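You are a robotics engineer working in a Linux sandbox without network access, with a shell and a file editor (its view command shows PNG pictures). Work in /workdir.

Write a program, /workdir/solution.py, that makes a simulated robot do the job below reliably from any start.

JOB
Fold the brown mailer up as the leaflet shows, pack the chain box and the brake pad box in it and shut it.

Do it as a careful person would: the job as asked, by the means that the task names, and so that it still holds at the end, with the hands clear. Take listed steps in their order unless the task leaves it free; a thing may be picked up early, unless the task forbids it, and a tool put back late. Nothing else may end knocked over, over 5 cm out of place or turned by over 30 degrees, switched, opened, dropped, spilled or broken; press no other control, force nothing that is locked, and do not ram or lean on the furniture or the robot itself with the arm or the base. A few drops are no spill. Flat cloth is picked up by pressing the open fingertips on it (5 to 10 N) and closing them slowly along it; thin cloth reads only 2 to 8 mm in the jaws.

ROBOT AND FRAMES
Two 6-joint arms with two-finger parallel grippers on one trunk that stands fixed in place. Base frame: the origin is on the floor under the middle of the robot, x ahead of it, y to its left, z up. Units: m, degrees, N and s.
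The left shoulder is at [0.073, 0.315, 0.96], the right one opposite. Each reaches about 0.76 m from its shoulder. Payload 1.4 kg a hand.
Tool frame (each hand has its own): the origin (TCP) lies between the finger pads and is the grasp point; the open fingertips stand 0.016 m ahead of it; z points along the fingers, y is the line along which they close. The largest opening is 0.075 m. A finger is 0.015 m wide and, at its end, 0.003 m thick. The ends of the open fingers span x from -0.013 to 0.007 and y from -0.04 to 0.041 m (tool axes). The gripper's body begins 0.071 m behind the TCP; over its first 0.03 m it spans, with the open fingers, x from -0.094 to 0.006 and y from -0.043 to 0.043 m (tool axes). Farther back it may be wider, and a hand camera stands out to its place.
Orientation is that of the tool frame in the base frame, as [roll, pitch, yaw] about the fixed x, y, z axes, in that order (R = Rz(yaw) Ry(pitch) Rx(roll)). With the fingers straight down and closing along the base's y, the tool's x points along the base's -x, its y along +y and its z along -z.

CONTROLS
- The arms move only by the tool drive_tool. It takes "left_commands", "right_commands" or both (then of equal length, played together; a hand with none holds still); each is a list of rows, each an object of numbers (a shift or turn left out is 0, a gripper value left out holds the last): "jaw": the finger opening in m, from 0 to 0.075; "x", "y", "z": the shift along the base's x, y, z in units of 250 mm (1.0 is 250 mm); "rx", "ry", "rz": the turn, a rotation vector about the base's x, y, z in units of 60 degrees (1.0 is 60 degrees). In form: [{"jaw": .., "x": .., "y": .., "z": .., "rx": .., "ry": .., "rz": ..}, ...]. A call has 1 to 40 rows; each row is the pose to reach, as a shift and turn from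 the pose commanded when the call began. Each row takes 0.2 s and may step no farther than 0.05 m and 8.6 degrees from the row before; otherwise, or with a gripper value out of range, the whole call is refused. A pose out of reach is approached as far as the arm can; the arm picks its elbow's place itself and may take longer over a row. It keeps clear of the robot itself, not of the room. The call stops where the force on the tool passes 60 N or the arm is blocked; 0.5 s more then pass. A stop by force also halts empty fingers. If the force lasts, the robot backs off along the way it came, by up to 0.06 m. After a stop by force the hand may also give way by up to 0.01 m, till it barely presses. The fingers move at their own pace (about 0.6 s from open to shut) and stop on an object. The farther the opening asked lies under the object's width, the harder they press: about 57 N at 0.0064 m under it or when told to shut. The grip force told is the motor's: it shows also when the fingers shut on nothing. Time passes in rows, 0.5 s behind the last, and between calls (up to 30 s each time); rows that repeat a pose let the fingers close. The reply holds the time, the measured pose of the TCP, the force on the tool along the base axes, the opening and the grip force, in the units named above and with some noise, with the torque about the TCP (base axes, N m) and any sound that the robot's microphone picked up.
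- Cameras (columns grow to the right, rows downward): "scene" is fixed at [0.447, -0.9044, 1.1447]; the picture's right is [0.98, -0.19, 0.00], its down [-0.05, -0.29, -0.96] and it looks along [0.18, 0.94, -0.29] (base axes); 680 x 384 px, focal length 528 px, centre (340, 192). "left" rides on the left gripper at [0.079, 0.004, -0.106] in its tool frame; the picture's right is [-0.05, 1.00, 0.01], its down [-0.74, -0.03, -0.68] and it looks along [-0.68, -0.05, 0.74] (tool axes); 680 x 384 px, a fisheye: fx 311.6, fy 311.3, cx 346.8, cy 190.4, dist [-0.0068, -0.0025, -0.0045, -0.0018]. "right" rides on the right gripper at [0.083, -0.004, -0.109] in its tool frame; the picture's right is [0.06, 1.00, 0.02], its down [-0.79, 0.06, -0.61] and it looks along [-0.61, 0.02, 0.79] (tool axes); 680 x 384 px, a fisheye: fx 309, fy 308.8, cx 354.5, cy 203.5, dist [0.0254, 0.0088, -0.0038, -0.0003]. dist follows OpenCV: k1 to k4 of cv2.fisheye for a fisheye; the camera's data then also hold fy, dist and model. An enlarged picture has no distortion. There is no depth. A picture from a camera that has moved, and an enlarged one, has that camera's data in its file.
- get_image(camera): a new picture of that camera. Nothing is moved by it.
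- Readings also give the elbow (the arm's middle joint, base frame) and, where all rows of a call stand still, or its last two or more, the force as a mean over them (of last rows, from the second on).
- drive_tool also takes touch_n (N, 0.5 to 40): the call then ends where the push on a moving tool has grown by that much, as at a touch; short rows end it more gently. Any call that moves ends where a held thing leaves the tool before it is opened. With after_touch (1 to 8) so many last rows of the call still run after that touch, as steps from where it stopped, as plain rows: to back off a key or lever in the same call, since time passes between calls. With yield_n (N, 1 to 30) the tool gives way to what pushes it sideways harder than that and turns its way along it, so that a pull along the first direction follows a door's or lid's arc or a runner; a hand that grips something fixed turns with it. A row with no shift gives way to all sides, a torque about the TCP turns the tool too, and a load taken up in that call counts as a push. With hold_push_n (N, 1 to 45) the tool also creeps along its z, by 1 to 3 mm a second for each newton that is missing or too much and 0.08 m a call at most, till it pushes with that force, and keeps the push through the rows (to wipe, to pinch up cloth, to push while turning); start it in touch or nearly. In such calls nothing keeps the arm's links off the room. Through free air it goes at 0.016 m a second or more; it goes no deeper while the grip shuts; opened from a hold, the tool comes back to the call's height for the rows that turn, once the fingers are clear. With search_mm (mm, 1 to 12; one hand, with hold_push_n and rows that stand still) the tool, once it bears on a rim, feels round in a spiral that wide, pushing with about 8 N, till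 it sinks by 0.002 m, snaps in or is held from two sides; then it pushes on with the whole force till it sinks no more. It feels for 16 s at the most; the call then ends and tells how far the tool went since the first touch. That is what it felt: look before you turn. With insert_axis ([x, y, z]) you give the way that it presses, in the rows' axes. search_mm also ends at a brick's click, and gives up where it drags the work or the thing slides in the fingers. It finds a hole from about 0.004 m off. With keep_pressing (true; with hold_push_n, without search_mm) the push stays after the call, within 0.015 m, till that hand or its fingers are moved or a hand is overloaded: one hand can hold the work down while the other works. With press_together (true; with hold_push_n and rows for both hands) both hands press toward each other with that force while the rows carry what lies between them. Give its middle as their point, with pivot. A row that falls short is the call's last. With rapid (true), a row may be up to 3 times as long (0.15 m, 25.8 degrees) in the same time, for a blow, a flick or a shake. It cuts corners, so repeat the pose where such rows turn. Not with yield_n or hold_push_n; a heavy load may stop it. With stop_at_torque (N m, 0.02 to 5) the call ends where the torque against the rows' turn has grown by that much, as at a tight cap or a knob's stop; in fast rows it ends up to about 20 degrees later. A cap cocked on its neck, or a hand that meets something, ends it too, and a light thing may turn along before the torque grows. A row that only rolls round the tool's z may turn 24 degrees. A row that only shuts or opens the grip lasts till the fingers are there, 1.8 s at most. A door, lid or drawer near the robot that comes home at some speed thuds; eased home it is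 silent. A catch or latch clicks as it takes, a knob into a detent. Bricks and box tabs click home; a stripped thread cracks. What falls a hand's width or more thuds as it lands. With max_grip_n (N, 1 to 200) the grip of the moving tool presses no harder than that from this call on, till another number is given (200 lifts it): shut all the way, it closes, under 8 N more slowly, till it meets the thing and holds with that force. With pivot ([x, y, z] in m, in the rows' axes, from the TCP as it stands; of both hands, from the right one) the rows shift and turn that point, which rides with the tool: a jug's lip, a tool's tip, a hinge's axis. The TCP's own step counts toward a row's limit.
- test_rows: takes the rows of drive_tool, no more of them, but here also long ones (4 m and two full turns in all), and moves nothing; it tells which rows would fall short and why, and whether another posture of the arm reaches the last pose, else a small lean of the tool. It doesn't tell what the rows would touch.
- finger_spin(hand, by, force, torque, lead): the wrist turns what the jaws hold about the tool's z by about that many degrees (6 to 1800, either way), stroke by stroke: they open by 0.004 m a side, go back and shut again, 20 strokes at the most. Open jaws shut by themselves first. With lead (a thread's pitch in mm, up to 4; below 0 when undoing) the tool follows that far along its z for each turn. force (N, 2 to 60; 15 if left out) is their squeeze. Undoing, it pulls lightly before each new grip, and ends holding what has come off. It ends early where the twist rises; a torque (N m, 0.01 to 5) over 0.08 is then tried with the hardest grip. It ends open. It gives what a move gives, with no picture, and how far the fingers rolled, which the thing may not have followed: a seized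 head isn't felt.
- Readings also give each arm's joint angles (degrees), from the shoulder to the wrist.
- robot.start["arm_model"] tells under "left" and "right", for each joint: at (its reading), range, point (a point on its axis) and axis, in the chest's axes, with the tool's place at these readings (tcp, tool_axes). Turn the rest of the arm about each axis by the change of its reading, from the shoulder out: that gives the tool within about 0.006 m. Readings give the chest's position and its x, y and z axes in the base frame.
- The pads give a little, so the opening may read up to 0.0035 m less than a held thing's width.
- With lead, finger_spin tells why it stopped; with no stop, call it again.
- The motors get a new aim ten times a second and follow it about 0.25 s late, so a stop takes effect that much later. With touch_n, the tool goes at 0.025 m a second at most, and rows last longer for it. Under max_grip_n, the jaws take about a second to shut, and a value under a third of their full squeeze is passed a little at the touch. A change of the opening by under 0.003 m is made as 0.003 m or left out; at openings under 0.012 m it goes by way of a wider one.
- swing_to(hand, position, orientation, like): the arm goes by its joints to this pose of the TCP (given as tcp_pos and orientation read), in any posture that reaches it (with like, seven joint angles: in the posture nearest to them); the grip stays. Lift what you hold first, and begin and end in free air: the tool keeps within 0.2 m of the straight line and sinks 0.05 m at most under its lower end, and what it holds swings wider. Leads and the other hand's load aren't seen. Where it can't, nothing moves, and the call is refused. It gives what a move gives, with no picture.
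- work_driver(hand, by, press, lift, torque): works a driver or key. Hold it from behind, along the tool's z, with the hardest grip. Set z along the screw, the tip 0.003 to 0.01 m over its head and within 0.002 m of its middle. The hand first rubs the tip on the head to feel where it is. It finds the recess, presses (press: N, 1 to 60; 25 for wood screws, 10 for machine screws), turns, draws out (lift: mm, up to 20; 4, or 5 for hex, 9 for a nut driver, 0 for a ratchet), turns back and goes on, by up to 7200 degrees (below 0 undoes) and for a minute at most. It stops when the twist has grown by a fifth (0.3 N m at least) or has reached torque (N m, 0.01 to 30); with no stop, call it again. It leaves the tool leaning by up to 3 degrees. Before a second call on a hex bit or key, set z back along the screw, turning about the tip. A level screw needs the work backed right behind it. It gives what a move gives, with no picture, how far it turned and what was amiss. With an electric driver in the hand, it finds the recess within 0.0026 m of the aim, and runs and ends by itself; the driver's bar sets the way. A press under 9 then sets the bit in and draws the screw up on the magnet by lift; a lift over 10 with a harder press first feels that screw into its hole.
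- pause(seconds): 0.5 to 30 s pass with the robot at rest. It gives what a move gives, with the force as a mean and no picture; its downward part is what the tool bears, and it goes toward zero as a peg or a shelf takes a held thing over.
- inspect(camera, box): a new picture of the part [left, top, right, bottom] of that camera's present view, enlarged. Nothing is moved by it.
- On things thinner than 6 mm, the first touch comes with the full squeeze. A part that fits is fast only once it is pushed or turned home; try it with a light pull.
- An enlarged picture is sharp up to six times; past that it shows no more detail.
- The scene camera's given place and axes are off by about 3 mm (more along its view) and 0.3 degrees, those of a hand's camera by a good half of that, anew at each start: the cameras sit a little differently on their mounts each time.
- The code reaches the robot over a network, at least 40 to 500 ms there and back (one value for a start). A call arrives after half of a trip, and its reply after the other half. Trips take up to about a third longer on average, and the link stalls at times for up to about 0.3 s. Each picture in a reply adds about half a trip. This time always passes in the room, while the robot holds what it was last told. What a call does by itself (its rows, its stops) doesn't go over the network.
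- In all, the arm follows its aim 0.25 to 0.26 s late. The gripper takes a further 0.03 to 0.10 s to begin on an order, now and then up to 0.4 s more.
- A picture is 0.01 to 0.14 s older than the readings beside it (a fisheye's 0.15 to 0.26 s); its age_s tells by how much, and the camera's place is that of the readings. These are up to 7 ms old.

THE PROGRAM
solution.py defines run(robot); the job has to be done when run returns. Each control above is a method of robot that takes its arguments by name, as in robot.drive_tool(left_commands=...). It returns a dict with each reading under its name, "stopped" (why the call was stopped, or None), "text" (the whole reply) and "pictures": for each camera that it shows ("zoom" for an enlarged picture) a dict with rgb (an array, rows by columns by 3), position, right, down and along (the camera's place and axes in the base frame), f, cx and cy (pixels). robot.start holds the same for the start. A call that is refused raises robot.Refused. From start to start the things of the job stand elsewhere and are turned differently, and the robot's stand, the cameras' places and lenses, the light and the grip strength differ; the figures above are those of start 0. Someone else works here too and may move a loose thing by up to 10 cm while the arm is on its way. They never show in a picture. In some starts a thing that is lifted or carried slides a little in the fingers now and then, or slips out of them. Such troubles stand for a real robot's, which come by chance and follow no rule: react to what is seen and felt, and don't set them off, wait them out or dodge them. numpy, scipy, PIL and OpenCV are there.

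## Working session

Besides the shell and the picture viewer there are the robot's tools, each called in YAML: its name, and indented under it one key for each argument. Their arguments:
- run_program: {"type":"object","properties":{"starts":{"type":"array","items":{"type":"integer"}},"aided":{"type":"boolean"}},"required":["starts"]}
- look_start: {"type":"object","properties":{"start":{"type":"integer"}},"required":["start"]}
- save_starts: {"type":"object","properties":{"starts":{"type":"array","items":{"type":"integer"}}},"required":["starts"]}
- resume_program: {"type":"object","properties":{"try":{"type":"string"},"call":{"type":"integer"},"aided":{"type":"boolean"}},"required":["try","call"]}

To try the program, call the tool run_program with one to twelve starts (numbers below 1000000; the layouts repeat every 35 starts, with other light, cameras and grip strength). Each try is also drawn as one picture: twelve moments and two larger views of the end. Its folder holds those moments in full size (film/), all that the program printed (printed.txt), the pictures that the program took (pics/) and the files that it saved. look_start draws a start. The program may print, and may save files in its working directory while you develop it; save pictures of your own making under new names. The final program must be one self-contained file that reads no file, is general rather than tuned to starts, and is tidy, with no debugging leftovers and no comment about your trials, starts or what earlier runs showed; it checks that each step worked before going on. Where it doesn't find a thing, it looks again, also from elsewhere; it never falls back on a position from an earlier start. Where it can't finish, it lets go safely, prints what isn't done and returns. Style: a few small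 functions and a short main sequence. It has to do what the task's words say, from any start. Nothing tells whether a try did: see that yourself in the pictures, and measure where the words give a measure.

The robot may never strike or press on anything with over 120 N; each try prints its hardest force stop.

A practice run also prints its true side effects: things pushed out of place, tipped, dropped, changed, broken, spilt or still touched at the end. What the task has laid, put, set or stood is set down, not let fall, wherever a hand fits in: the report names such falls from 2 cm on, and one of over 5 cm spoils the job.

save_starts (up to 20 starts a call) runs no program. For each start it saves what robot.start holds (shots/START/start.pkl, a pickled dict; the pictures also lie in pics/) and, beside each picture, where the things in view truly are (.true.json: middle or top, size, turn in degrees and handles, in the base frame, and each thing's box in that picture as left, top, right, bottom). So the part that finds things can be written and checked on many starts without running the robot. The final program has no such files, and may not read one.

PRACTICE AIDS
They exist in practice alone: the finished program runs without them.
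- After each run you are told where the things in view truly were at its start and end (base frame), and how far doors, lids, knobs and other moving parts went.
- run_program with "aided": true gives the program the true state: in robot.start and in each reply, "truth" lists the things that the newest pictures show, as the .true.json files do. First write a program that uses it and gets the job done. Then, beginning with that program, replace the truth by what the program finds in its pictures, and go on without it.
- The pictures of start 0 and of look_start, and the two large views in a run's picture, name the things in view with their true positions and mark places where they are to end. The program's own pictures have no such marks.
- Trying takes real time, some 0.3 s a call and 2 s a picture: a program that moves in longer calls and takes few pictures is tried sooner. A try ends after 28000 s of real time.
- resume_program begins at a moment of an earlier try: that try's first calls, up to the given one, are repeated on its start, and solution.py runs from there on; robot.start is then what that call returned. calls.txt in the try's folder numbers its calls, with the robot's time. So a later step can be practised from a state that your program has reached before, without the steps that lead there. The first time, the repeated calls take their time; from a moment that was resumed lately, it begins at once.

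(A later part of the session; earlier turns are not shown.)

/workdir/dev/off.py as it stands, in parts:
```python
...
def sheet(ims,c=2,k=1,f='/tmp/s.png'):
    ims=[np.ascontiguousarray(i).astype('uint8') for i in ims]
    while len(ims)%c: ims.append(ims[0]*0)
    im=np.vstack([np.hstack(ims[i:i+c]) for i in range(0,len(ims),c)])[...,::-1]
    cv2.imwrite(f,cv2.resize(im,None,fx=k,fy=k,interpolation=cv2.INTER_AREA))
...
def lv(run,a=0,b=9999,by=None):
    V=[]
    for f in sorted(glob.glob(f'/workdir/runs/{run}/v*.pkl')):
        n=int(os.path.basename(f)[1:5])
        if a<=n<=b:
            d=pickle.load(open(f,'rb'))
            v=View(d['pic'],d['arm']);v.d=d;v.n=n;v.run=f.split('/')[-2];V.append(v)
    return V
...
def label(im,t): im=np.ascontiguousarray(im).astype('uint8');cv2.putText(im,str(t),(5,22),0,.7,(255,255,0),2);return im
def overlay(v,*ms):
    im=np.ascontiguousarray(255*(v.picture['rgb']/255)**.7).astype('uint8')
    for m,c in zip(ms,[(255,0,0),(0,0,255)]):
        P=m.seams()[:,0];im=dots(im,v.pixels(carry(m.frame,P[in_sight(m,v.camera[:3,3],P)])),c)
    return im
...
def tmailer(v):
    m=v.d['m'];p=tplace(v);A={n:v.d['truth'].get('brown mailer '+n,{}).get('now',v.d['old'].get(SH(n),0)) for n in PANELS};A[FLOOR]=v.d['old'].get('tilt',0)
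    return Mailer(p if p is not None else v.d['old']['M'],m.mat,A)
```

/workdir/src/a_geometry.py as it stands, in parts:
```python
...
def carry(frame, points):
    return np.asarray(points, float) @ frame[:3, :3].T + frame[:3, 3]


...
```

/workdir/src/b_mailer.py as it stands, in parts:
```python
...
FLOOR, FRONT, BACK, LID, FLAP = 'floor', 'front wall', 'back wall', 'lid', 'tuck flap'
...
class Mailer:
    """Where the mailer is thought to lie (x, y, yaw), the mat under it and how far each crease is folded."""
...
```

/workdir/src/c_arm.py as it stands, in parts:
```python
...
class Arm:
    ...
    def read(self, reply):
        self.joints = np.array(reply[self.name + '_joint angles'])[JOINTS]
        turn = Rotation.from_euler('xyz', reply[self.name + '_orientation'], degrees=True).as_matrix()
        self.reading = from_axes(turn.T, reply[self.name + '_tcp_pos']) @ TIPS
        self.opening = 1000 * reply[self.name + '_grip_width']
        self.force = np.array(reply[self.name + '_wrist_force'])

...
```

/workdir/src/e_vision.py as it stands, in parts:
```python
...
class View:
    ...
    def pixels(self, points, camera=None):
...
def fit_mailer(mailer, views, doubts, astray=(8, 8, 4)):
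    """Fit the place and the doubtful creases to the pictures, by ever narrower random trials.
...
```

View /tmp/s.png

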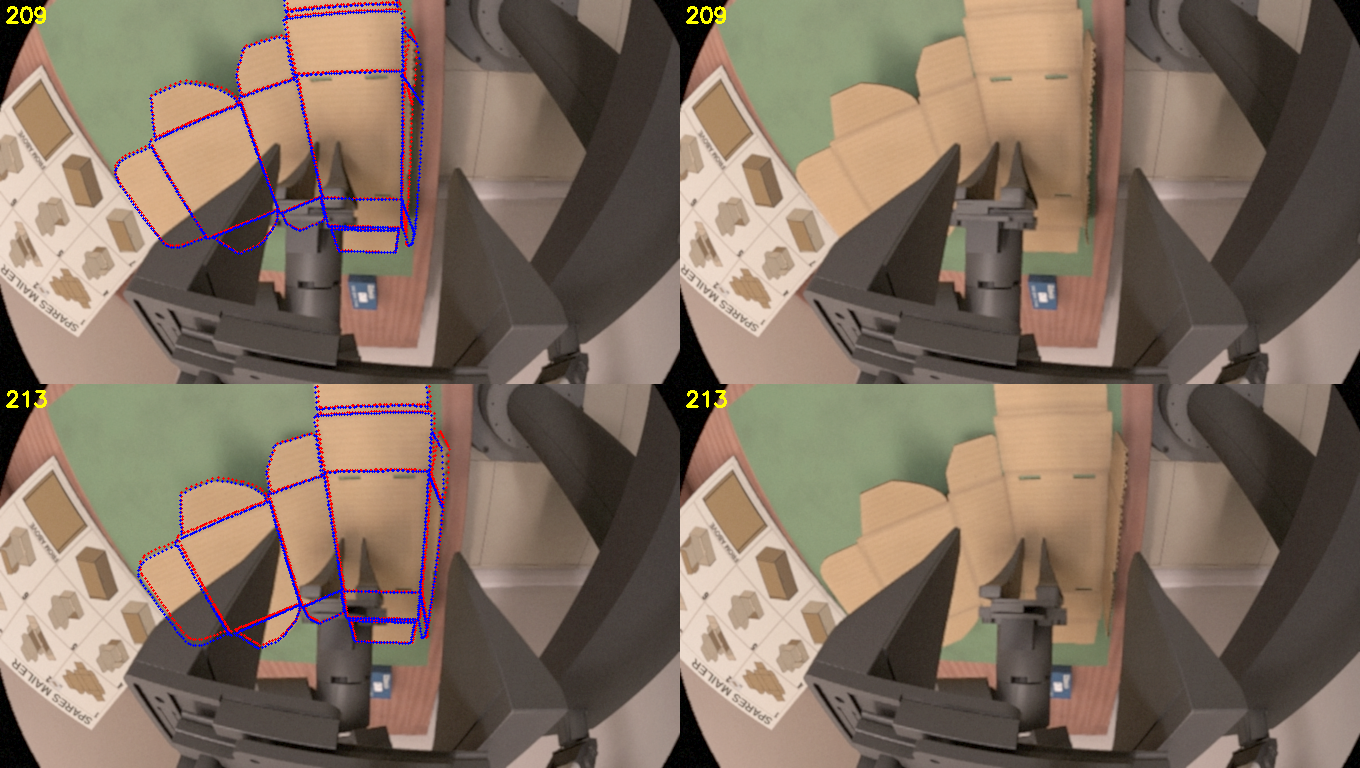

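```bash
cd /workdir; python - <<'E'
import re,glob
for step,key in (('S3','rw'),('S4','bw'),('S5','fw'),('S6','bw'),('S15','lw'),('S16','rw'),('S17','tf')):
    out=[]
    for f in sorted(glob.glob('runs/07[3-9]*/log.txt')):
        t=open(f).read()
        m=re.search(r'^'+step+r' @.*?(?=^S\d|\Z)',t,re.S|re.M)
        if not m: continue
        L=m[0].strip().split('\n')
        for i,l in enumerate(L):
            if 'see[' in l and (i==len(L)-1 or 'not done' in L[i+1]):
                k=re.search(r' '+key+r'=(-?\d+)/(-?\d+)',l)
                if k: out.append(k[1]+'/'+k[2])
    print(step,key,' '.join(sorted(out,key=lambda s:int(s.split('/')[0]))))
E
dev/st 655 692 079_start23
```

```text
S3 rw 9/9 10/10 14/15 14/16 14/13 14/15 15/17 15/17 15/16 15/16 15/16 15/15 15/15 15/16 15/16 15/16 15/16 15/16 15/16 16/16 16/16 16/17 16/17 16/15 16/16 16/16 16/16 16/18 16/16 16/16 16/16 16/16 17/17 17/16 17/16 17/16 17/16 17/16 17/17 17/17 17/16 17/17 18/17 18/17 18/18 18/18 19/17 19/18 36/36
S4 bw 31/32 31/32 32/31 32/33 32/32 32/32 33/34 33/32 33/34 33/34 33/34 33/32 33/32 33/33 33/34 33/34 33/34 33/33 33/34 33/33 33/34 33/33 33/33 33/33 33/33 33/33 34/34 34/34 34/34 34/33 34/34 34/33 34/34 34/34 34/33 34/33 34/34 34/34 34/34 34/33 34/33 34/34 34/34 35/34 35/35 35/34 35/34 35/34
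S5 fw 74/85 76/85 76/86 76/86 79/81 80/82 80/80 81/83 81/83 82/84 82/84 83/85 83/84 83/84 83/84 83/84 83/84 83/84 83/84 83/84 83/84 83/84 83/83 83/84 83/84 83/85 83/84 83/83 84/84 84/85 84/84 84/86 84/84 84/84 84/84 84/85 84/86 85/84 85/86 85/86 85/85 85/86 85/86 85/85 85/86 86/86 86/86 86/86 89/86 94/85 96/85 98/86 100/86
S6 bw 79/136 79/135 80/79 81/80 82/140 82/138 82/140 82/140 83/138 83/141 83/140 83/140 83/141 83/140 83/140 83/140 83/140 83/141 83/140 83/140 83/141 83/141 83/141 83/141 83/140 83/141 83/140 83/140 83/140 83/141 83/140 83/140 83/140 83/141 83/141 84/142 84/83 84/141 84/141 84/141 84/141 84/141 84/141 84/142 84/142 84/142 84/142 84/141 84/141 84/141 85/84 85/143 85/141 85/141
S15 lw 79/11 92/95 92/94 93/94 94/95 94/94 94/94 95/96 95/95 95/95 95/94 95/94 95/94 96/94 96/96 96/94 96/95 96/95 96/95 96/95 96/94 96/95 97/95 97/93 97/95 97/95 98/95 98/94 98/94 99/96 99/95 100/94 100/94 101/96 101/95
S16 rw 69/61 94/96 94/95 94/95 97/91 98/94 98/95 98/92 98/93 99/94 99/95 99/95 99/95 99/94 99/95 100/92 100/94 100/95 100/95 100/93 100/96 100/92 100/95 101/95 101/95 101/95 102/96 102/96 102/94 102/95 102/95 102/94 103/96 104/96 105/96
S17 tf -1/0 -1/0 49/50 50/51 51/52 51/51 51/51 51/51 51/51 51/51 52/52 52/52 52/54 52/53 52/53 52/54 52/53 52/53 53/51 53/53 53/54 53/54 53/53 53/53 53/53 53/53 54/54 54/53 54/53 54/53 55/0 55/52 55/53 55/54 55/53
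657:l=54 664:tf=55 l=51 665:tf=69 666:tf=84 l=53 667:tf=97 668:tf=102 669:M[409 30 -84] l=56 670:M[415 33 -80] lwt=85 tf=100 671:M[418 34 -78] 672:tf=98 l=58 673:tf=96 l=60 674:M[428 34 -76] tf=86 675:M[435 36 -75] tf=75 l=57 677:tf=73 678:M[441 40 -71] tf=62 l=61 679:M[449 52 -66] tf=38 l=71 680:M[453 55 -66] tf=49 l=75 682:tf=51 683:M[457 55 -67] tf=55 l=78 684:l=83 685:tf=59 l=78 686:l=54 687:M[462 48 -65] l=49 688:M[461 46 -63] liw=95 tf=53 690:l=44 
```

```bash
cd /workdir; dev/tr 655 680 079_start23; dev/st 641 678 079_start25; dev/st 749 786 079_start12
```

```text
#656 L[-184 -15 129] e[1 0 -1] w6 | 
#657 L[-91 -1 66] e[1 -1 1] w6 | l=54
#658 L[-100 -9 52] e[-8 -9 -12] p[0 0 -28] w8 | 
#662 R[185 -16 129] e[0 -1 -1] w60 | 
#663 R[26 -133 102] e[1 1 2] w60 | 
#664 R[25 -120 101] e[0 -1 1] w60 | tf=55 l=51
#665 R[25 -115 85] e[0 -3 1] w60 | tf=69
#666 R[25 -105 73] e[0 -2 0] p[0 1 0] w60 | tf=84 l=53
#667 R[25 -93 64] e[0 -1 1] p[0 1 0] w60 | tf=97
#668 R[26 -86 56] e[1 -2 -1] p[0 2 -1] w60 | tf=102
#669 R[26 -82 52] e[1 -4 -1] p[0 3 -1] w60 | M[409 30 -84] l=56
#670 L[-100 -10 52] e[-9 -10 -13] p[0 0 -28] w8 R[27 -73 52] e[2 3 0] p[0 4 -1] w60 | M[415 33 -80] lwt=85 tf=100
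#671 R[26 -70 47] e[1 4 2] p[-1 4 -1] w60 | M[418 34 -78]
#672 R[25 -69 41] e[0 3 3] p[-1 4 -1] w60 | tf=98 l=58
#673 R[24 -68 34] e[-1 3 3] p[-1 3 -2] w60 | tf=96 l=60
#674 L[-92 0 65] e[0 1 0] w6 R[24 -66 35] e[-1 6 3] p[-1 3 -2] w60 | M[428 34 -76] tf=86
#675 L[-186 -15 130] e[-1 0 0] w6 R[23 -65 36] e[-2 7 5] p[-1 3 -2] w60 | M[435 36 -75] tf=75 l=57
#676 L[-186 -15 131] e[-1 0 1] w0 | 
#677 L[-62 -2 128] e[0 -1 2] w0 | tf=73
#678 L[-60 -10 115] e[2 6 5] w0 R[25 -66 35] e[0 6 3] p[-1 3 -2] w60 | M[441 40 -71] tf=62 l=61
#679 L[-61 -21 102] e[1 1 2] p[0 -1 -1] w0 R[27 -68 33] e[2 4 1] p[-1 3 -2] w60 | M[449 52 -66] tf=38 l=71
#680 L[-64 -35 88] e[-2 -9 -2] p[-1 -2 -2] w0 R[24 -65 36] e[-1 7 4] p[-1 3 -2] w60 | M[453 55 -66] tf=49 l=75
643:l=54 644:lwt=85 650:tf=52 l=52 651:tf=67 652:tf=80 653:tf=93 l=54 654:tf=102 656:l=56 657:l=58 658:M[423 2 -81] lwt=87 liw=94 tf=98 659:M[426 3 -80] 660:M[431 5 -77] tf=94 661:l=56 664:M[437 6 -74] tf=86 l=59 665:M[451 24 -63] tf=54 l=70 666:M[458 31 -60] tf=36 l=77 667:tf=52 669:tf=56 l=81 670:M[462 32 -61] l=85 671:tf=61 672:l=81 673:M[466 31 -61] 674:l=54 
751:l=54 tf=48 752:M[413 1 -84] 756:lwt=91 757:liw=89 758:tf=53 l=52 759:tf=69 760:tf=84 761:tf=95 l=54 762:tf=102 763:M[418 3 -80] lwt=93 liw=87 tf=101 765:M[422 5 -77] tf=98 766:l=58 767:tf=96 l=60 768:M[440 4 -72] tf=73 l=58 bw=89 770:tf=71 772:M[447 11 -66] tf=60 l=62 773:M[452 25 -60] tf=42 l=70 774:M[456 31 -57] tf=29 l=77 775:tf=47 l=78 bw=91 777:l=84 778:l=86 779:tf=39 781:tf=44 782:l=54 tf=49 
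```

```bash
cd /workdir; for s in 3 8 16 18 27 28 12 23 25; do n=$(grep '^S18' runs/079_start$s/log.txt | sed 's/.*@\([0-9]*\).*/\1/'); echo == $s $n; dev/tr $n $((n+4)) 079_start$s; dev/st $n $((n+45)) 079_start$s | tr ' ' '\n' | grep -A2 'M\[' | tr '\n' ' ' | sed 's/-- //g'; echo; done; cat src/c_arm.py
```

```text
== 3 624
#625 L[-185 -15 130] e[0 0 0] w6 | 
#626 L[-91 1 66] e[1 1 2] w6 | 
#627 L[-100 -6 52] e[-8 -6 -13] p[0 0 -28] w8 | 
#628 R[160 13 189] e[-1 -1 -1] w75 | 
642:M[428 9 -87] 644:M[430 8 -88] 652:M[436 9 -84] 659:M[438 9 -83] 
== 8 661
#662 L[-186 -15 131] e[-1 0 1] w6 R[190 -8 274] e[0 -1 -1] w75 | 
#663 L[-91 1 67] e[1 1 3] w6 | 
#664 L[-99 -8 53] e[-7 -8 -11] p[0 0 -28] w7 | 
#665 R[152 -6 206] e[-1 -1 1] w75 | 
680:M[421 19 -87] 681:M[423 18 -84] 684:M[426 20 -83] 686:M[428 21 -82] 696:M[425 19 -80] 
== 16 625
#626 L[-186 -14 130] e[-1 1 0] w4 R[204 -24 250] e[-1 0 2] w75 | 
#627 L[-92 0 65] e[0 0 1] w4 | 
#628 L[-99 -11 51] e[-7 -10 -13] p[0 0 -28] w6 | 
#629 R[155 -18 196] e[-2 -1 1] w75 | 
651:M[420 11 -86] 654:M[422 11 -85] 659:M[424 11 -85] 
== 18 574
#575 L[-187 -14 130] e[-2 1 0] w4 R[205 8 249] e[-1 1 -1] w75 | 
#576 L[-90 1 67] e[2 1 3] w4 | 
#577 L[-97 -7 55] e[-5 -7 -9] p[0 0 -28] w2 | 
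#578 R[160 11 194] e[1 -2 -1] w75 | 
595:M[402 2 -87] 609:M[401 0 -87] 
== 27 622
#623 L[-185 -15 130] e[0 0 0] w6 R[204 10 249] e[1 0 0] w75 | 
#624 L[-91 -1 66] e[1 -1 1] w6 | 
#625 L[-100 -7 52] e[-8 -7 -12] p[0 0 -28] w8 | liw=94
#626 R[181 11 177] e[1 0 0] w75 | 
640:M[407 -6 -85] 641:M[407 -8 -85] 642:M[407 -10 -85] 643:M[409 -9 -84] 644:M[415 -8 -84] 645:M[417 -7 -84] 647:M[419 -4 -84] 657:M[417 -5 -84] 
== 28 652
#653 L[-185 -15 131] e[0 0 1] w6 R[188 0 269] e[0 1 1] w74 | 
#654 L[-91 -1 66] e[1 -1 2] w6 | 
#655 L[-98 -9 53] e[-6 -9 -11] p[0 0 -28] w7 | 
#656 R[152 4 199] e[0 0 2] w74 | 
686:M[402 2 -84] 
== 12 701
#702 L[-186 -14 128] e[-1 1 -2] w6 R[201 3 253] e[0 1 1] w75 | 
#703 L[-92 -2 64] e[0 -2 0] w6 | 
#704 L[-99 -11 52] e[-7 -11 -12] p[0 0 -28] w8 | liw=91
#705 R[176 3 180] e[0 1 1] w75 | lwt=89
729:M[410 -2 -86] 733:M[415 0 -84] 
== 23 607
#608 L[-185 -14 131] e[0 1 1] w4 R[190 0 267] e[-2 -1 1] w75 | 
#609 L[-91 0 67] e[1 0 2] w4 | 
#610 L[-99 -9 55] e[-7 -9 -10] p[0 0 -28] w3 | M[407 30 -86]
#611 R[158 3 197] e[-1 -1 1] w75 | 
610:M[407 30 -86] 
== 25 593
#594 L[-186 -15 130] e[-1 0 0] w6 R[190 14 267] e[2 0 0] w75 | 
#595 L[-91 -1 67] e[1 -1 2] w6 | 
#596 L[-97 -7 55] e[-5 -7 -9] p[0 0 -28] w4 | 
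#597 R[163 14 192] e[1 -2 2] w75 | 

# ---------------------------------------------------------------- the arms

JOINTS = [0, 1, 3, 4, 5, 6]
TIPS = shift(1.5, 0, 16)
LINK_WEIGHTS = np.array([14.4, 9.6, 4.6, 3.9, 6.9])
PUSH_STEP = 2.5
GIVE = np.array([0.27, 0.22, 0.3, 5, 5, 6])  # of each joint, per N m
# An arm's errors: joint offsets, sag of four joints per N m, camera tilt, place over the mat, shoulder tilt.
USUAL_ERRORS = np.r_[np.zeros(6), 0.04, 0.13, 0.45, 0.9, 0, 0, 0, 0, 0, -740, 0, -0.7]
ERROR_SPREAD = np.r_[0.4, 0.6, 0.6, 3, 2, 2, 0.04, 0.06, 0.15, 0.2, [0.15] * 3, 15, 3, 20, 0.3, 0.4]


class Arm:
    """One arm's kinematics, with the errors between its readings and its true pose."""

    def __init__(self, start, side):
        self.side, self.name = side, 'left' if side == LEFT else 'right'
        model = {key: np.array(value) for key, value in start['arm_model'][self.name].items()}
        chest = from_axes(start['chest axes'], start['chest position'])
        self.zero, self.range = model['at'][JOINTS], model['range'][JOINTS]
        self.points = carry(chest, 1000 * model['point'][JOINTS])
        axes = model['axis'][JOINTS] @ chest[:3, :3].T
        self.axes = axes / norm(axes, axis=1)[:, None]
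        self.tips = chest @ from_axes(model['tool_axes'], model['tcp']) @ TIPS
        self.errors, self.mat_tint, self.pickup = USUAL_ERRORS, None, None
        self.read(start)
        self.aim, self.order, self.jaw = self.joints, self.reading, self.opening
        self.push = self.load = np.zeros(3)
        lens = start['pictures'][self.name]
        self.mount = inv(self.reading) @ from_axes([lens['right'], lens['down'], lens['along']], lens['position'])

    def read(self, reply):
        self.joints = np.array(reply[self.name + '_joint angles'])[JOINTS]
        turn = Rotation.from_euler('xyz', reply[self.name + '_orientation'], degrees=True).as_matrix()
        self.reading = from_axes(turn.T, reply[self.name + '_tcp_pos']) @ TIPS
        self.opening = 1000 * reply[self.name + '_grip_width']
        self.force = np.array(reply[self.name + '_wrist_force'])

    def chain(self, joints):
        """The hand's pose and each joint's point and axis, in the base frame of a faultless arm."""
        frame, points, axes = np.eye(4), np.zeros((6, 3)), np.zeros((6, 3))
        for j, angle in enumerate(joints - self.zero):
            points[j], axes[j] = carry(frame, self.points[j]), frame[:3, :3] @ self.axes[j]
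            frame = frame @ about(self.points[j], self.axes[j], angle)
        return frame @ self.tips, points, axes

    def slack(self, joints, errors):
        """How far the joints truly stand from their readings."""
        hand, points, axes = self.chain(joints)
        centres = np.vstack([(points[1:4] + points[2:5]) / 2, points[5] - 40 * hand[:3, 2],
                             carry(hand, (-42, 0, -106))])
        levers = np.array([LINK_WEIGHTS[j:] @ (centres[j:] - points[j + 1]) for j in range(4)]) / 1000
        torques = axes[1:5, 1] * levers[:, 0] - axes[1:5, 0] * levers[:, 1]
        return errors[:6] + np.r_[0, errors[6:10] * torques, 0]

    def stand(self, errors):
        return shift(*errors[13:16]) @ about(self.points[1], (*errors[16:], 0))

    def true_pose(self, joints, errors=None):
        errors = self.errors if errors is None else errors
        return self.stand(errors) @ self.chain(joints + self.slack(joints, errors))[0]

    def correction(self, joints, errors=None):
        """What takes a pose that is read at these joints to the true one."""
        return self.true_pose(joints, errors) @ inv(self.chain(joints)[0])

    @property
    def goal(self):
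        return self.true_pose(self.aim)

    @property
    def hand(self):
        return self.correction(self.joints) @ self.reading

    @property
    def lag(self):
        """How far the fingertips trail their goal; the arm bends under its push by more than the readings tell."""
        return (self.goal - self.hand)[:3, 3] + 0.8 * self.load

    def step_to(self, aim):
        """Take the next aim, with the soft joints wound up for the push that the fingertips are to give."""
        hand, points, axes = self.chain(aim)
        self.load = self.load + (self.push - self.load) / max(1, norm(self.push - self.load) / PUSH_STEP)
        torques = np.cross(axes, hand[:3, 3] - points) @ self.load / 1000
        step = untwist(inv(self.order) @ self.chain(aim + GIVE * torques)[0])
        self.aim, self.order = aim, self.order @ twist(step / max(1, norm(step[:3]) / 46, norm(step[3:]) / 8.5))

    def rows(self, aims):
        """The rows of one call that lead through these aims."""
        begin, rows = self.order @ inv(TIPS), []
        for aim in aims:
            self.step_to(aim)
            tcp = self.order @ inv(TIPS)
            values = *(tcp - begin)[:3, 3] / 250, *untwist(tcp @ inv(begin))[3:] / 60, min(self.jaw, 75) / 1000
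            rows.append(dict(zip(('x', 'y', 'z', 'rx', 'ry', 'rz', 'jaw'), map(float, values))))
        return rows

    def handiest(self, poses):
        """The first of these poses that leaves the arm room in its joints, else the one that leaves most."""
        def room(target):
            joints, margin = self.solve(target)
            return min(margin - 10, joints[2] - 70, 0)

        return max(poses, key=room)

    def solve(self, target, seed=None):
        """The joint readings that bring the hand to a pose, and their margin to the joints' limits."""
        target = inv(self.stand(self.errors)) @ target
        if seed is None:
            swing = bearing(carry(target, (-45, 0, -190)) - self.points[0])
            seed = (self.side * swing, 40, 70, 50, 90, self.side * wrap(swing - bearing(-target[:3, 0])))
        joints = np.array(seed, float)
        for _ in range(40):
            hand, points, axes = self.chain(joints)
            turn = cv2.Rodrigues(target[:3, :3] @ hand[:3, :3].T)[0].ravel()
            miss = np.r_[target[:3, 3] - hand[:3, 3], 200 * turn]
            if norm(miss) < 0.05:
                break
            slope = np.hstack([np.cross(axes, hand[:3, 3] - points), 200 * axes])
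            step = np.degrees(np.linalg.solve(slope @ slope.T + 10 * np.eye(6), slope @ miss))
            joints += step * min(1, 25 / abs(step).max())
        joints = wrap(joints - self.slack(joints - self.errors[:6], self.errors))
        margin = min((joints - self.range[:, 0]).min(), (self.range[:, 1] - joints).min())
        return joints, margin if norm(miss) < 1 else -90 - norm(miss)

    def within_limits(self, joints):
        """Where the wrist is at its stop, the hand's lean gives way and the fingertips keep their place."""
        place = self.chain(joints)[0][:3, 3]
        joints = joints.clip(*(self.range + (2, -2)).T)
        for _ in range(3):
            hand, points, axes = self.chain(joints)
            joints[:3] += np.degrees(np.linalg.solve(np.cross(axes, hand[:3, 3] - points)[:3].T, place - hand[:3, 3]))
        return joints
```

```bash
cd /workdir; grep -h 'p\[0 0 -28\]' runs/079_start23/trace.txt | grep 'press_on/press' | cut -c1-110; python dev/sheet.py 2>&1 | tail -1; cat dev/sheet.py; ls runs/079_start23/ | tail -25
```

```text
#121 hold_down/press_on/press L[-53 153 -17] e[-8 -17 -20] p[0 0 -28] w70 | M[409 5 -91]
#140 hold_down/press_on/press L[-19 -17 -8] e[-9 -11 -11] p[0 0 -28] w70 | M[409 10 -90]
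#175 raise_front/press_on/press L[4 25 -10] e[-6 -8 -14] p[0 0 -28] w22 R[48 -99 2] e[3 -3 -1] w0 | fw=22 tilt
#196 hold_down/press_on/press R[208 -9 -4] e[4 -9 -7] p[0 0 -28] w70 | 
#225 hold_down/press_on/press R[50 16 -10] e[6 -12 -13] p[0 0 -28] w0 | 
#267 hold_down/press_on/press L[-51 11 -11] e[-7 -17 -14] p[0 0 -28] w0 | M[412 19 -90]
#339 hold_down/press_on/press L[-52 13 -11] e[-8 -15 -13] p[0 0 -28] w0 | M[412 21 -89]
#610 hold_down/press_on/press L[-99 -9 55] e[-7 -9 -10] p[0 0 -28] w3 | M[407 30 -86]
#658 hold_down/press_on/press L[-100 -9 52] e[-8 -9 -12] p[0 0 -28] w8 | 
#699 hold_down/press_on/press L[-179 -57 9] e[-87 -57 -56] p[0 0 -28] w6 | 
/workdir/runs/079_start8 2
import sys,glob,cv2,numpy as np,os
d=sys.argv[1] if len(sys.argv)>1 and sys.argv[1]!='-' else sorted(glob.glob('/workdir/runs/*'))[-1]
fs=sorted(glob.glob(d+'/s[0-9]*.png'))
if len(sys.argv)>2: fs=[fs[i] for i in eval('np.r_['+sys.argv[2]+']') if i<len(fs)]
ims=[cv2.imread(f) for f in fs]
c=2 if len(ims)<=4 else 3
if len(ims)>6: ims=[cv2.resize(i,None,fx=.75,fy=.75,interpolation=cv2.INTER_AREA) for i in ims]
if len(ims)>12: c=4
while len(ims)%c: ims.append(ims[0]*0)
cv2.imwrite('/tmp/s.png',np.vstack([np.hstack(ims[i:i+c]) for i in range(0,len(ims),c)])); print(d,len(fs))
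v0474.pkl
v0477.pkl
v0484.pkl
v0494.pkl
v0497.pkl
v0500.pkl
v0504.pkl
v0507.pkl
v0514.pkl
v0524.pkl
v0527.pkl
v0534.pkl
v0556.pkl
v0563.pkl
v0585.pkl
v0592.pkl
v0607.pkl
v0613.pkl
v0651.pkl
v0655.pkl
v0661.pkl
v0692.pkl
v0696.pkl
v0702.pkl
v0710.pkl
```

```bash
cd /workdir/dev; python - <<'E'
from off import *
ims=[]
for r,n in (('079_start23',613),('079_start23',661),('079_start27',628),('079_start12',755)):
    v=lv(r,n,n)[0]
    u=v.pixels(carry(v.d['m'].frame,np.array([(-80,0,60.)])))[0].astype(int)
    im=overlay(v)[max(0,u[1]-80):u[1]+80,u[0]-120:u[0]+120]
    ims+=[label(cv2.resize(im,(720,480),interpolation=cv2.INTER_CUBIC),f'{r} {n}')]
sheet(ims,2)
E
```

```text
(no output)
```

View /tmp/s.png

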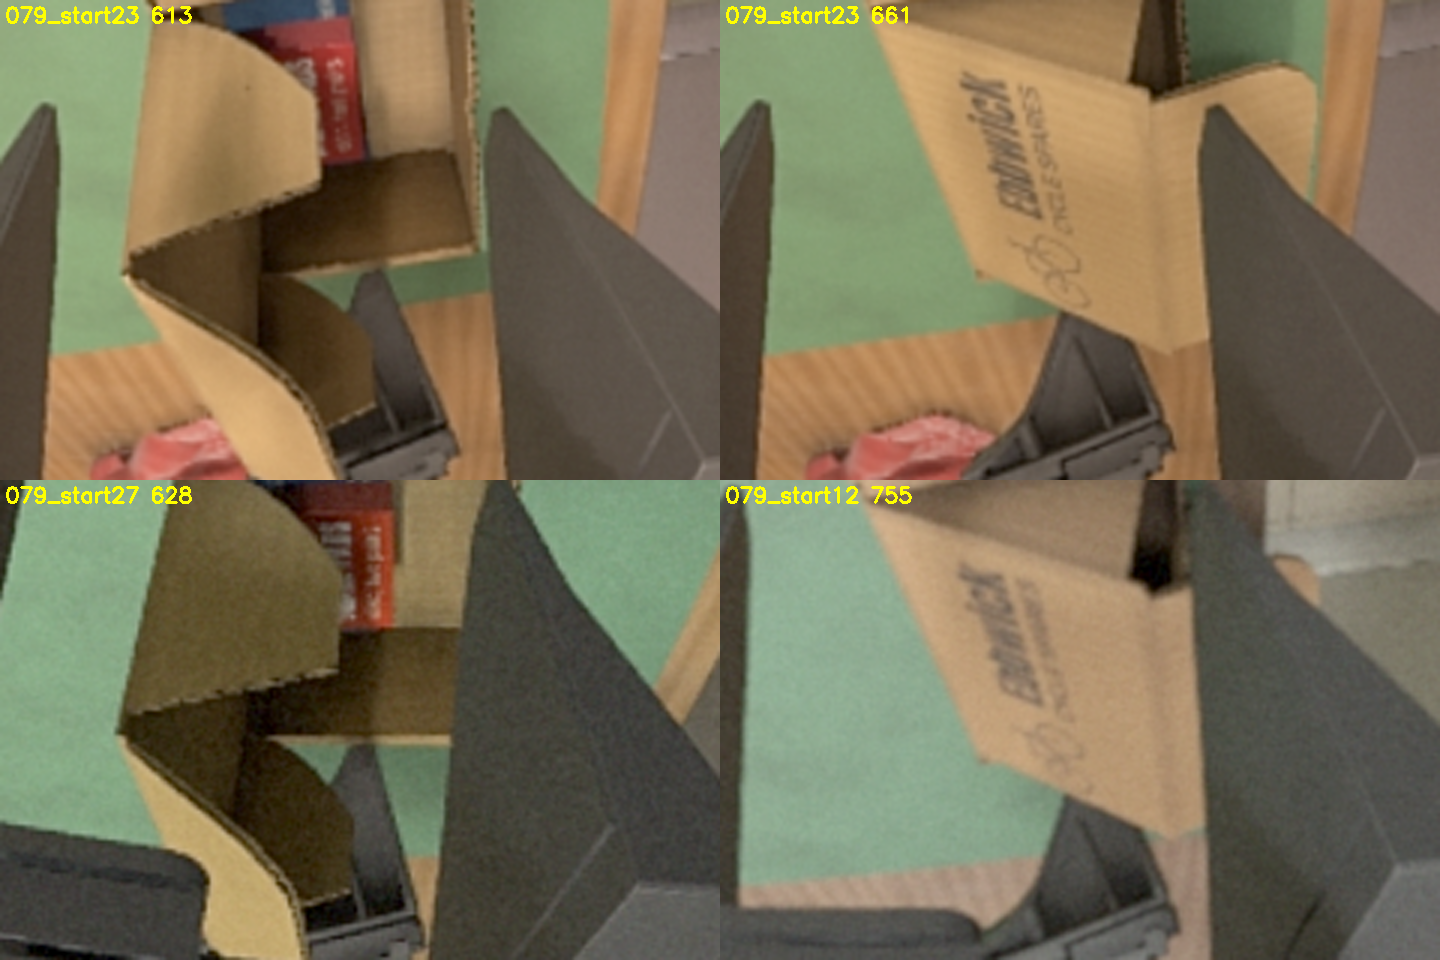

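```bash
cd /workdir/dev; python - <<'E'
from off import *
ims=[]
V=lv('079_start12',797,804)
print([v.n for v in V])
v=V[-1];m=v.d['m'];t=tmailer(v)
doubts = {**{name: 3 for name, angle in m.angles.items() if angle % 90}, **dict.fromkeys(m.hoped, 10)}
F=[]
for st in (m.hoped,{}, {LID:30},{LID:55}):
    f,s=fit_mailer(Mailer(m.place,m.mat,{**m.angles,**st}),V,doubts);print(st,f.angles[LID],f.angles[FLAP],s);F.append(f)
sheet([overlay(v,F[0],F[1]),overlay(v)],2)
E
cat /workdir/src/b_mailer.py /workdir/src/h_boxes.py
```

```text
[804]
{'lid': 91, 'tuck flap': 88} 90.27152768921587 91.41964807015583 0.9292064357756901
{} 54.63792537336756 48.4382566238044 0.8988670237793187
{'lid': 30} 54.40114594807462 49.898324783970764 0.8482964841288895
{'lid': 55} 54.68318550750993 48.763402867803904 0.8961953763349154
# ---------------------------------------------------------------- the mailer's cut

CARD = 3.0
FLOOR, FRONT, BACK, LID, FLAP = 'floor', 'front wall', 'back wall', 'lid', 'tuck flap'
FRONT_EAR, BACK_EAR, OUTER, RIM, INNER, WING = (
    {LEFT: 'left ' + name, RIGHT: 'right ' + name}
    for name in ('front ear', 'back ear', 'outer wall', 'wall top', 'inner wall', 'wing'))


def cut_panels():
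    """Each panel of the flat blank: its parent, a point on its crease, the way out from that, its outline."""
    def mirrored(half, flip):
        return np.vstack([half, np.multiply(half[::-1], flip)])

    ear = np.array([(90, 56.8), (135.4, 56.8), (139.4, 60.5), (139.4, 98.5), (114.8, 112.7), (90, 114.4)])
    wing = np.array([(82.3, 119.2), (91.2, 120.4), (99.9, 124.1), (108.8, 130.1), (117.8, 138.8),
                     (126.7, 149.7), (135.4, 162.9), (135.4, 194.7), (82.3, 214.1)])
    flap = [(77.3, 221.2), (77.3, 255.6), (75.5, 263.8), (71.1, 270.8), (64.1, 275.2), (55.9, 277)]
    panels = {FLOOR: (None, -54, -Y, mirrored([(93.3, -54), (93.3, 54)], (-1, 1))),
              FRONT: (FLOOR, 54, -Y, mirrored([(90, -117), (90, -54)], (-1, 1))),
              BACK: (FLOOR, 54, Y, mirrored([(90, 54), (90, 117)], (-1, 1))),
              LID: (BACK, 117, Y, mirrored([(82.3, 117), (82.3, 221.2)], (-1, 1))),
              FLAP: (LID, 221.2, Y, mirrored(flap, (-1, 1)))}
    for s in (LEFT, RIGHT):
        panels[FRONT_EAR[s]] = FRONT, 90, s * X, ear * (s, -1)
        panels[BACK_EAR[s]] = BACK, 90, s * X, ear * (s, 1)
        panels[WING[s]] = LID, 82.3, s * X, wing * (s, 1)
        panels[OUTER[s]] = FLOOR, 93.3, s * X, mirrored([(s * 93.3, 55.3), (s * 156.3, 55.3)], (1, -1))
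        panels[RIM[s]] = OUTER[s], 156.3, s * X, mirrored([(s * 156.3, 51.3), (s * 163.2, 51.3)], (1, -1))
        panels[INNER[s]] = RIM[s], 163.2, s * X, mirrored([(s * 163.2, 51.3), (s * 223.4, 47.8)], (1, -1))
    return {name: (parent, reach * out + CARD / 2 * Z, out, outline)
            for name, (parent, reach, out, outline) in panels.items()}


PANELS = cut_panels()


def sides_of(outline):
    """The start, the run and the outward normal of each side of a convex outline."""
    run = np.roll(outline, -1, 0) - outline
    normal = run[:, ::-1] * (1, -1) / norm(run, axis=1)[:, None]
    return outline, run, normal * np.sign(((outline - outline.mean(0)) * normal).sum(1))[:, None]


def outside(outline, points):
    """How far points lie outside a convex outline."""
    start, _, normal = sides_of(outline)
    return (points[..., :2] @ normal.T - (start * normal).sum(1)).max(-1)


def cut_edges(name):
    """Points along a panel's plain cut edges, with their outward normals."""
    rows = np.array([(*(start + run * part), 0, *normal, 0)
                     for start, run, normal in zip(*sides_of(PANELS[name][3]))
                     for part in np.arange(2, norm(run) - 1, 4) / norm(run)])
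    points, normals = rows[:, :3], rows[:, 3:]
    x, y = abs(points[:, :2]).T
    plain = ~((x > 223) & (y > 16) & (y < 41)) & ~((x < 13) & (points[:, 1] < -116))
    for panel in PANELS.values():
        plain &= outside(panel[3], points + 0.5 * normals) > 0
    return points[plain], normals[plain]


EDGES = {name: cut_edges(name) for name in PANELS}


class Mailer:
    """Where the mailer is thought to lie (x, y, yaw), the mat under it and how far each crease is folded."""

    def __init__(self, place, mat=None, angles=None):
        self.place, self.mat = np.array(place, float), mat
        self.angles, self.hoped = dict(angles or dict.fromkeys(PANELS, 0.0)), {}

    @property
    def frame(self):
        return lying(*self.place)

    def locked(self, name):
        return self.angles[name] == 90

    def folds(self, changes={}):
        """For each panel, the motion from the flat blank to its folded place, in the mailer's frame."""
        angles, folds = {**self.angles, **changes}, {None: np.eye(4)}
        for name, (parent, crease, out, _) in PANELS.items():
            folds[name] = folds[parent] @ about(crease, (out[1], -out[0], 0), angles[name])
        return folds

    def seams(self):
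        folds = self.folds()
        return np.vstack([carry(folds[name], points) for name, points in SEAMS.items()])

    def spot(self, name, flat_point, changes={}):
        return carry(self.folds(changes)[name], flat_point)

    def hand(self, side, point, camera, lean=0, toward=0):
        """A hand's pose in the world from one given for the mailer's right side."""
        camera, toward = 90 + side * (camera - 90), 90 + side * (toward - 90)
        return self.frame @ hand_at(np.multiply(point, (side, 1, 1)), camera, lean, toward)


# ---------------------------------------------------------------- making room, packing

def mat_front(mailer, y):
    corners = mailer.mat[np.argsort(mailer.mat[:, 0])[:2]]
    return np.polyval(np.polyfit(corners[:, 1], corners[:, 0], 1), y)


def way_home(mailer):
    """The shift and turn that bring the mailer toward the place where both hands can work on it."""
    x, y, yaw = mailer.place
    return np.r_[max(412, mat_front(mailer, 0) + 15) - x, -y, np.clip(wrap(-90 - yaw), -55, 55)]


def find_box(rig, mailer, name):
    """Look for a box on one side of the mailer, then on the other."""
    for side in rig.arms:
        withdraw(rig, mailer, side)
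    for side in (LEFT, RIGHT) if name == CHAIN else (RIGHT, LEFT):
        for x, y in ((410, 310), (410, 430), (360, 210), (470, 210)):
            place = spot_box(look_at(rig, side, np.array([x, -side * y, 0]), 380, -5, -100 * side), name)
            if place is not None:
                return place
        rig.park(side)
    raise Trouble('the %s is not to be seen' % name)


def box_grasp(arm, place):
    home = bearing(arm.points[0][:2] - place[:2]) + 15 * arm.side
    camera = home + wrap(place[2] - home, 180)
    return hand_at((*place[:2], 4), camera, 25, camera)


def holds_box(arm, name):
    if abs(arm.opening - BOX_SIZE[name][1]) > 12:
        raise Trouble('the %s is not in the hand' % name)


def take_box(rig, name, place):
    """Close in on a box, looking again on the way, and pick it up; returns the side of the hand that has it."""
    side = LEFT if place[1] > 0 else RIGHT
    arm = rig.arms[side]
    rig.park(-side)
    for distance in (260, 185):
        place = spot_box(look_at(rig, side, np.r_[place[:2], 18], distance, 6, bearing(box_grasp(arm, place)[:3, 0])), name)
        if place is None:
            raise Trouble('the %s is no longer there' % name)
    arm.pickup = box_grasp(arm, place)
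    rig.trace({side: [shift(z=up) @ arm.pickup for up in (26, 4, 0)]}, 20)
    if arm.lag[2] < -6:
        raise Trouble('a finger came down on the %s' % name)
    rig.grip(side, 0, 7)
    rig.wait(1)
    rig.rise(side, height=22)
    holds_box(arm, name)
    return side


def clear_box(rig, mailer, name):
    """Stand a box well to the side, unless it lies there."""
    place = find_box(rig, mailer, name)
    if abs(place[1]) < 275 + BOX_SIZE[name][0] / 2:
        side = take_box(rig, name, place)
        y = -side * (300 + BOX_SIZE[name][0] / 2)
        spot = hand_at((max(340, mat_front(mailer, y) + 80), y, 4), -90 * side, 25, -90 * side)
        rig.reach({side: spot}, 0, 35)
        rig.grip(side, 75)
        rig.rise(side, height=120)
        place = find_box(rig, mailer, name)
    return abs(place[1]) >= 275 + BOX_SIZE[name][0] / 2


def slide_blank(rig, mailer, move):
    """Slide the flat blank with a fingertip in each of two opposite nooks of its outline.

    A half-leaning finger digs itself into the mat, so a hand stands either upright or very flat.
    """
    def nook(side, part, gap=4):
        return carry(lying(*mailer.place + part * move), side * np.r_[139.4 + gap, np.copysign(55.3 + gap, move[2]), 0])

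    def at(side, part, gap=4):
        point, shoulder = nook(side, part, gap), rig.arms[side].points[0]
        toward, distance = bearing(shoulder - point), norm((shoulder - point)[:2])
        first, last = (norm((shoulder - nook(side, end))[:2]) for end in (0, 1))
        if first < 400 or first < last < 445:
            return hand_at(point, -105 * side, np.interp(distance, (425, 540), (-3, 25)), toward)
        return hand_at(point, toward + 80 * side, np.interp(distance, (320, 420), (5, 54)), toward)

    rig.reach({side: at(side, 0, 10) for side in rig.arms}, 0, 60)
    rig.press(dict.fromkeys(rig.arms, -2 * Z))
    for part in np.linspace(0, 1, 3 + int(norm(move * (1, 1, 3)) / 10)):
        rig.trace({side: [at(side, part)] for side in rig.arms}, 6)
        if any(norm(arm.lag) > 22 or norm(arm.force) > 33 for arm in rig.arms.values()):
            break
    else:
        for _ in range(2):
            rig.press({side: arm.push + (0.3, 0.3, 0) * arm.lag for side, arm in rig.arms.items()})
    rig.rise(LEFT, RIGHT, height=120)
    mailer.place = mailer.place + part * move


def square_blank(rig, mailer):
    """Lay the blank square before the robot."""
    for slack in (1, 1, 1.2, 1.5, 2, 2):
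        rig.park(LEFT)
        view = look_at(rig, RIGHT, carry(mailer.frame, (0, 50, 0)), 350, 5)
        fits = [fit_mailer(Mailer(place, mailer.mat), [view], {}) for place in (mailer.place, search_blank(view))]
        mailer.place = max(fits, key=lambda fit: fit[1])[0].place
        rig.park(RIGHT)
        if (abs(way_home(mailer)) / slack < (10, 15, 4)).all():
            return True
        slide_blank(rig, mailer, way_home(mailer))
    return False


def square_tray(rig, mailer):
    """Slide a tray that has strayed back by its front wall."""
    side = LEFT if mailer.place[1] > 0 else RIGHT
    point = behind_wall(mailer, FRONT, mailer.angles[FRONT], 35, 45, -CARD / 2)
    withdraw(rig, mailer, -side)
    rig.park(-side)
    approach(rig, mailer, side, tongs(mailer, side, point, 25), 40)
    rig.grip(side, 0, 30)
    mailer.place = mailer.place + way_home(mailer)
    rig.trace({side: [tongs(mailer, side, point, 25)]}, 5)
    rig.grip(side, 40)
    observe(rig, mailer, side)


def pack_box(rig, mailer, name, floor):
    """Set a box down in the tray, at the given height, and see that it lies there."""
    side = take_box(rig, name, find_box(rig, mailer, name))
    arm = rig.arms[side]
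    observe(rig, mailer, -side)
    rig.park(-side)
    rig.rise(side, height=110)
    approach(rig, mailer, side, tongs(mailer, side, (0, 10, floor + 12), 22, 16), 0, 100)
    rig.grip(side, max(arm.opening, 50) + 12)
    rig.trace({side: [arm.goal @ shift(z=-50)]})
    observe(rig, mailer, side)
    place = spot_box(look_at(rig, side, carry(mailer.frame, (0, 0, floor)), 380, -6, -135 * side), name, floor)
    return place is not None and norm((place - mailer.place)[:2]) < 40
```

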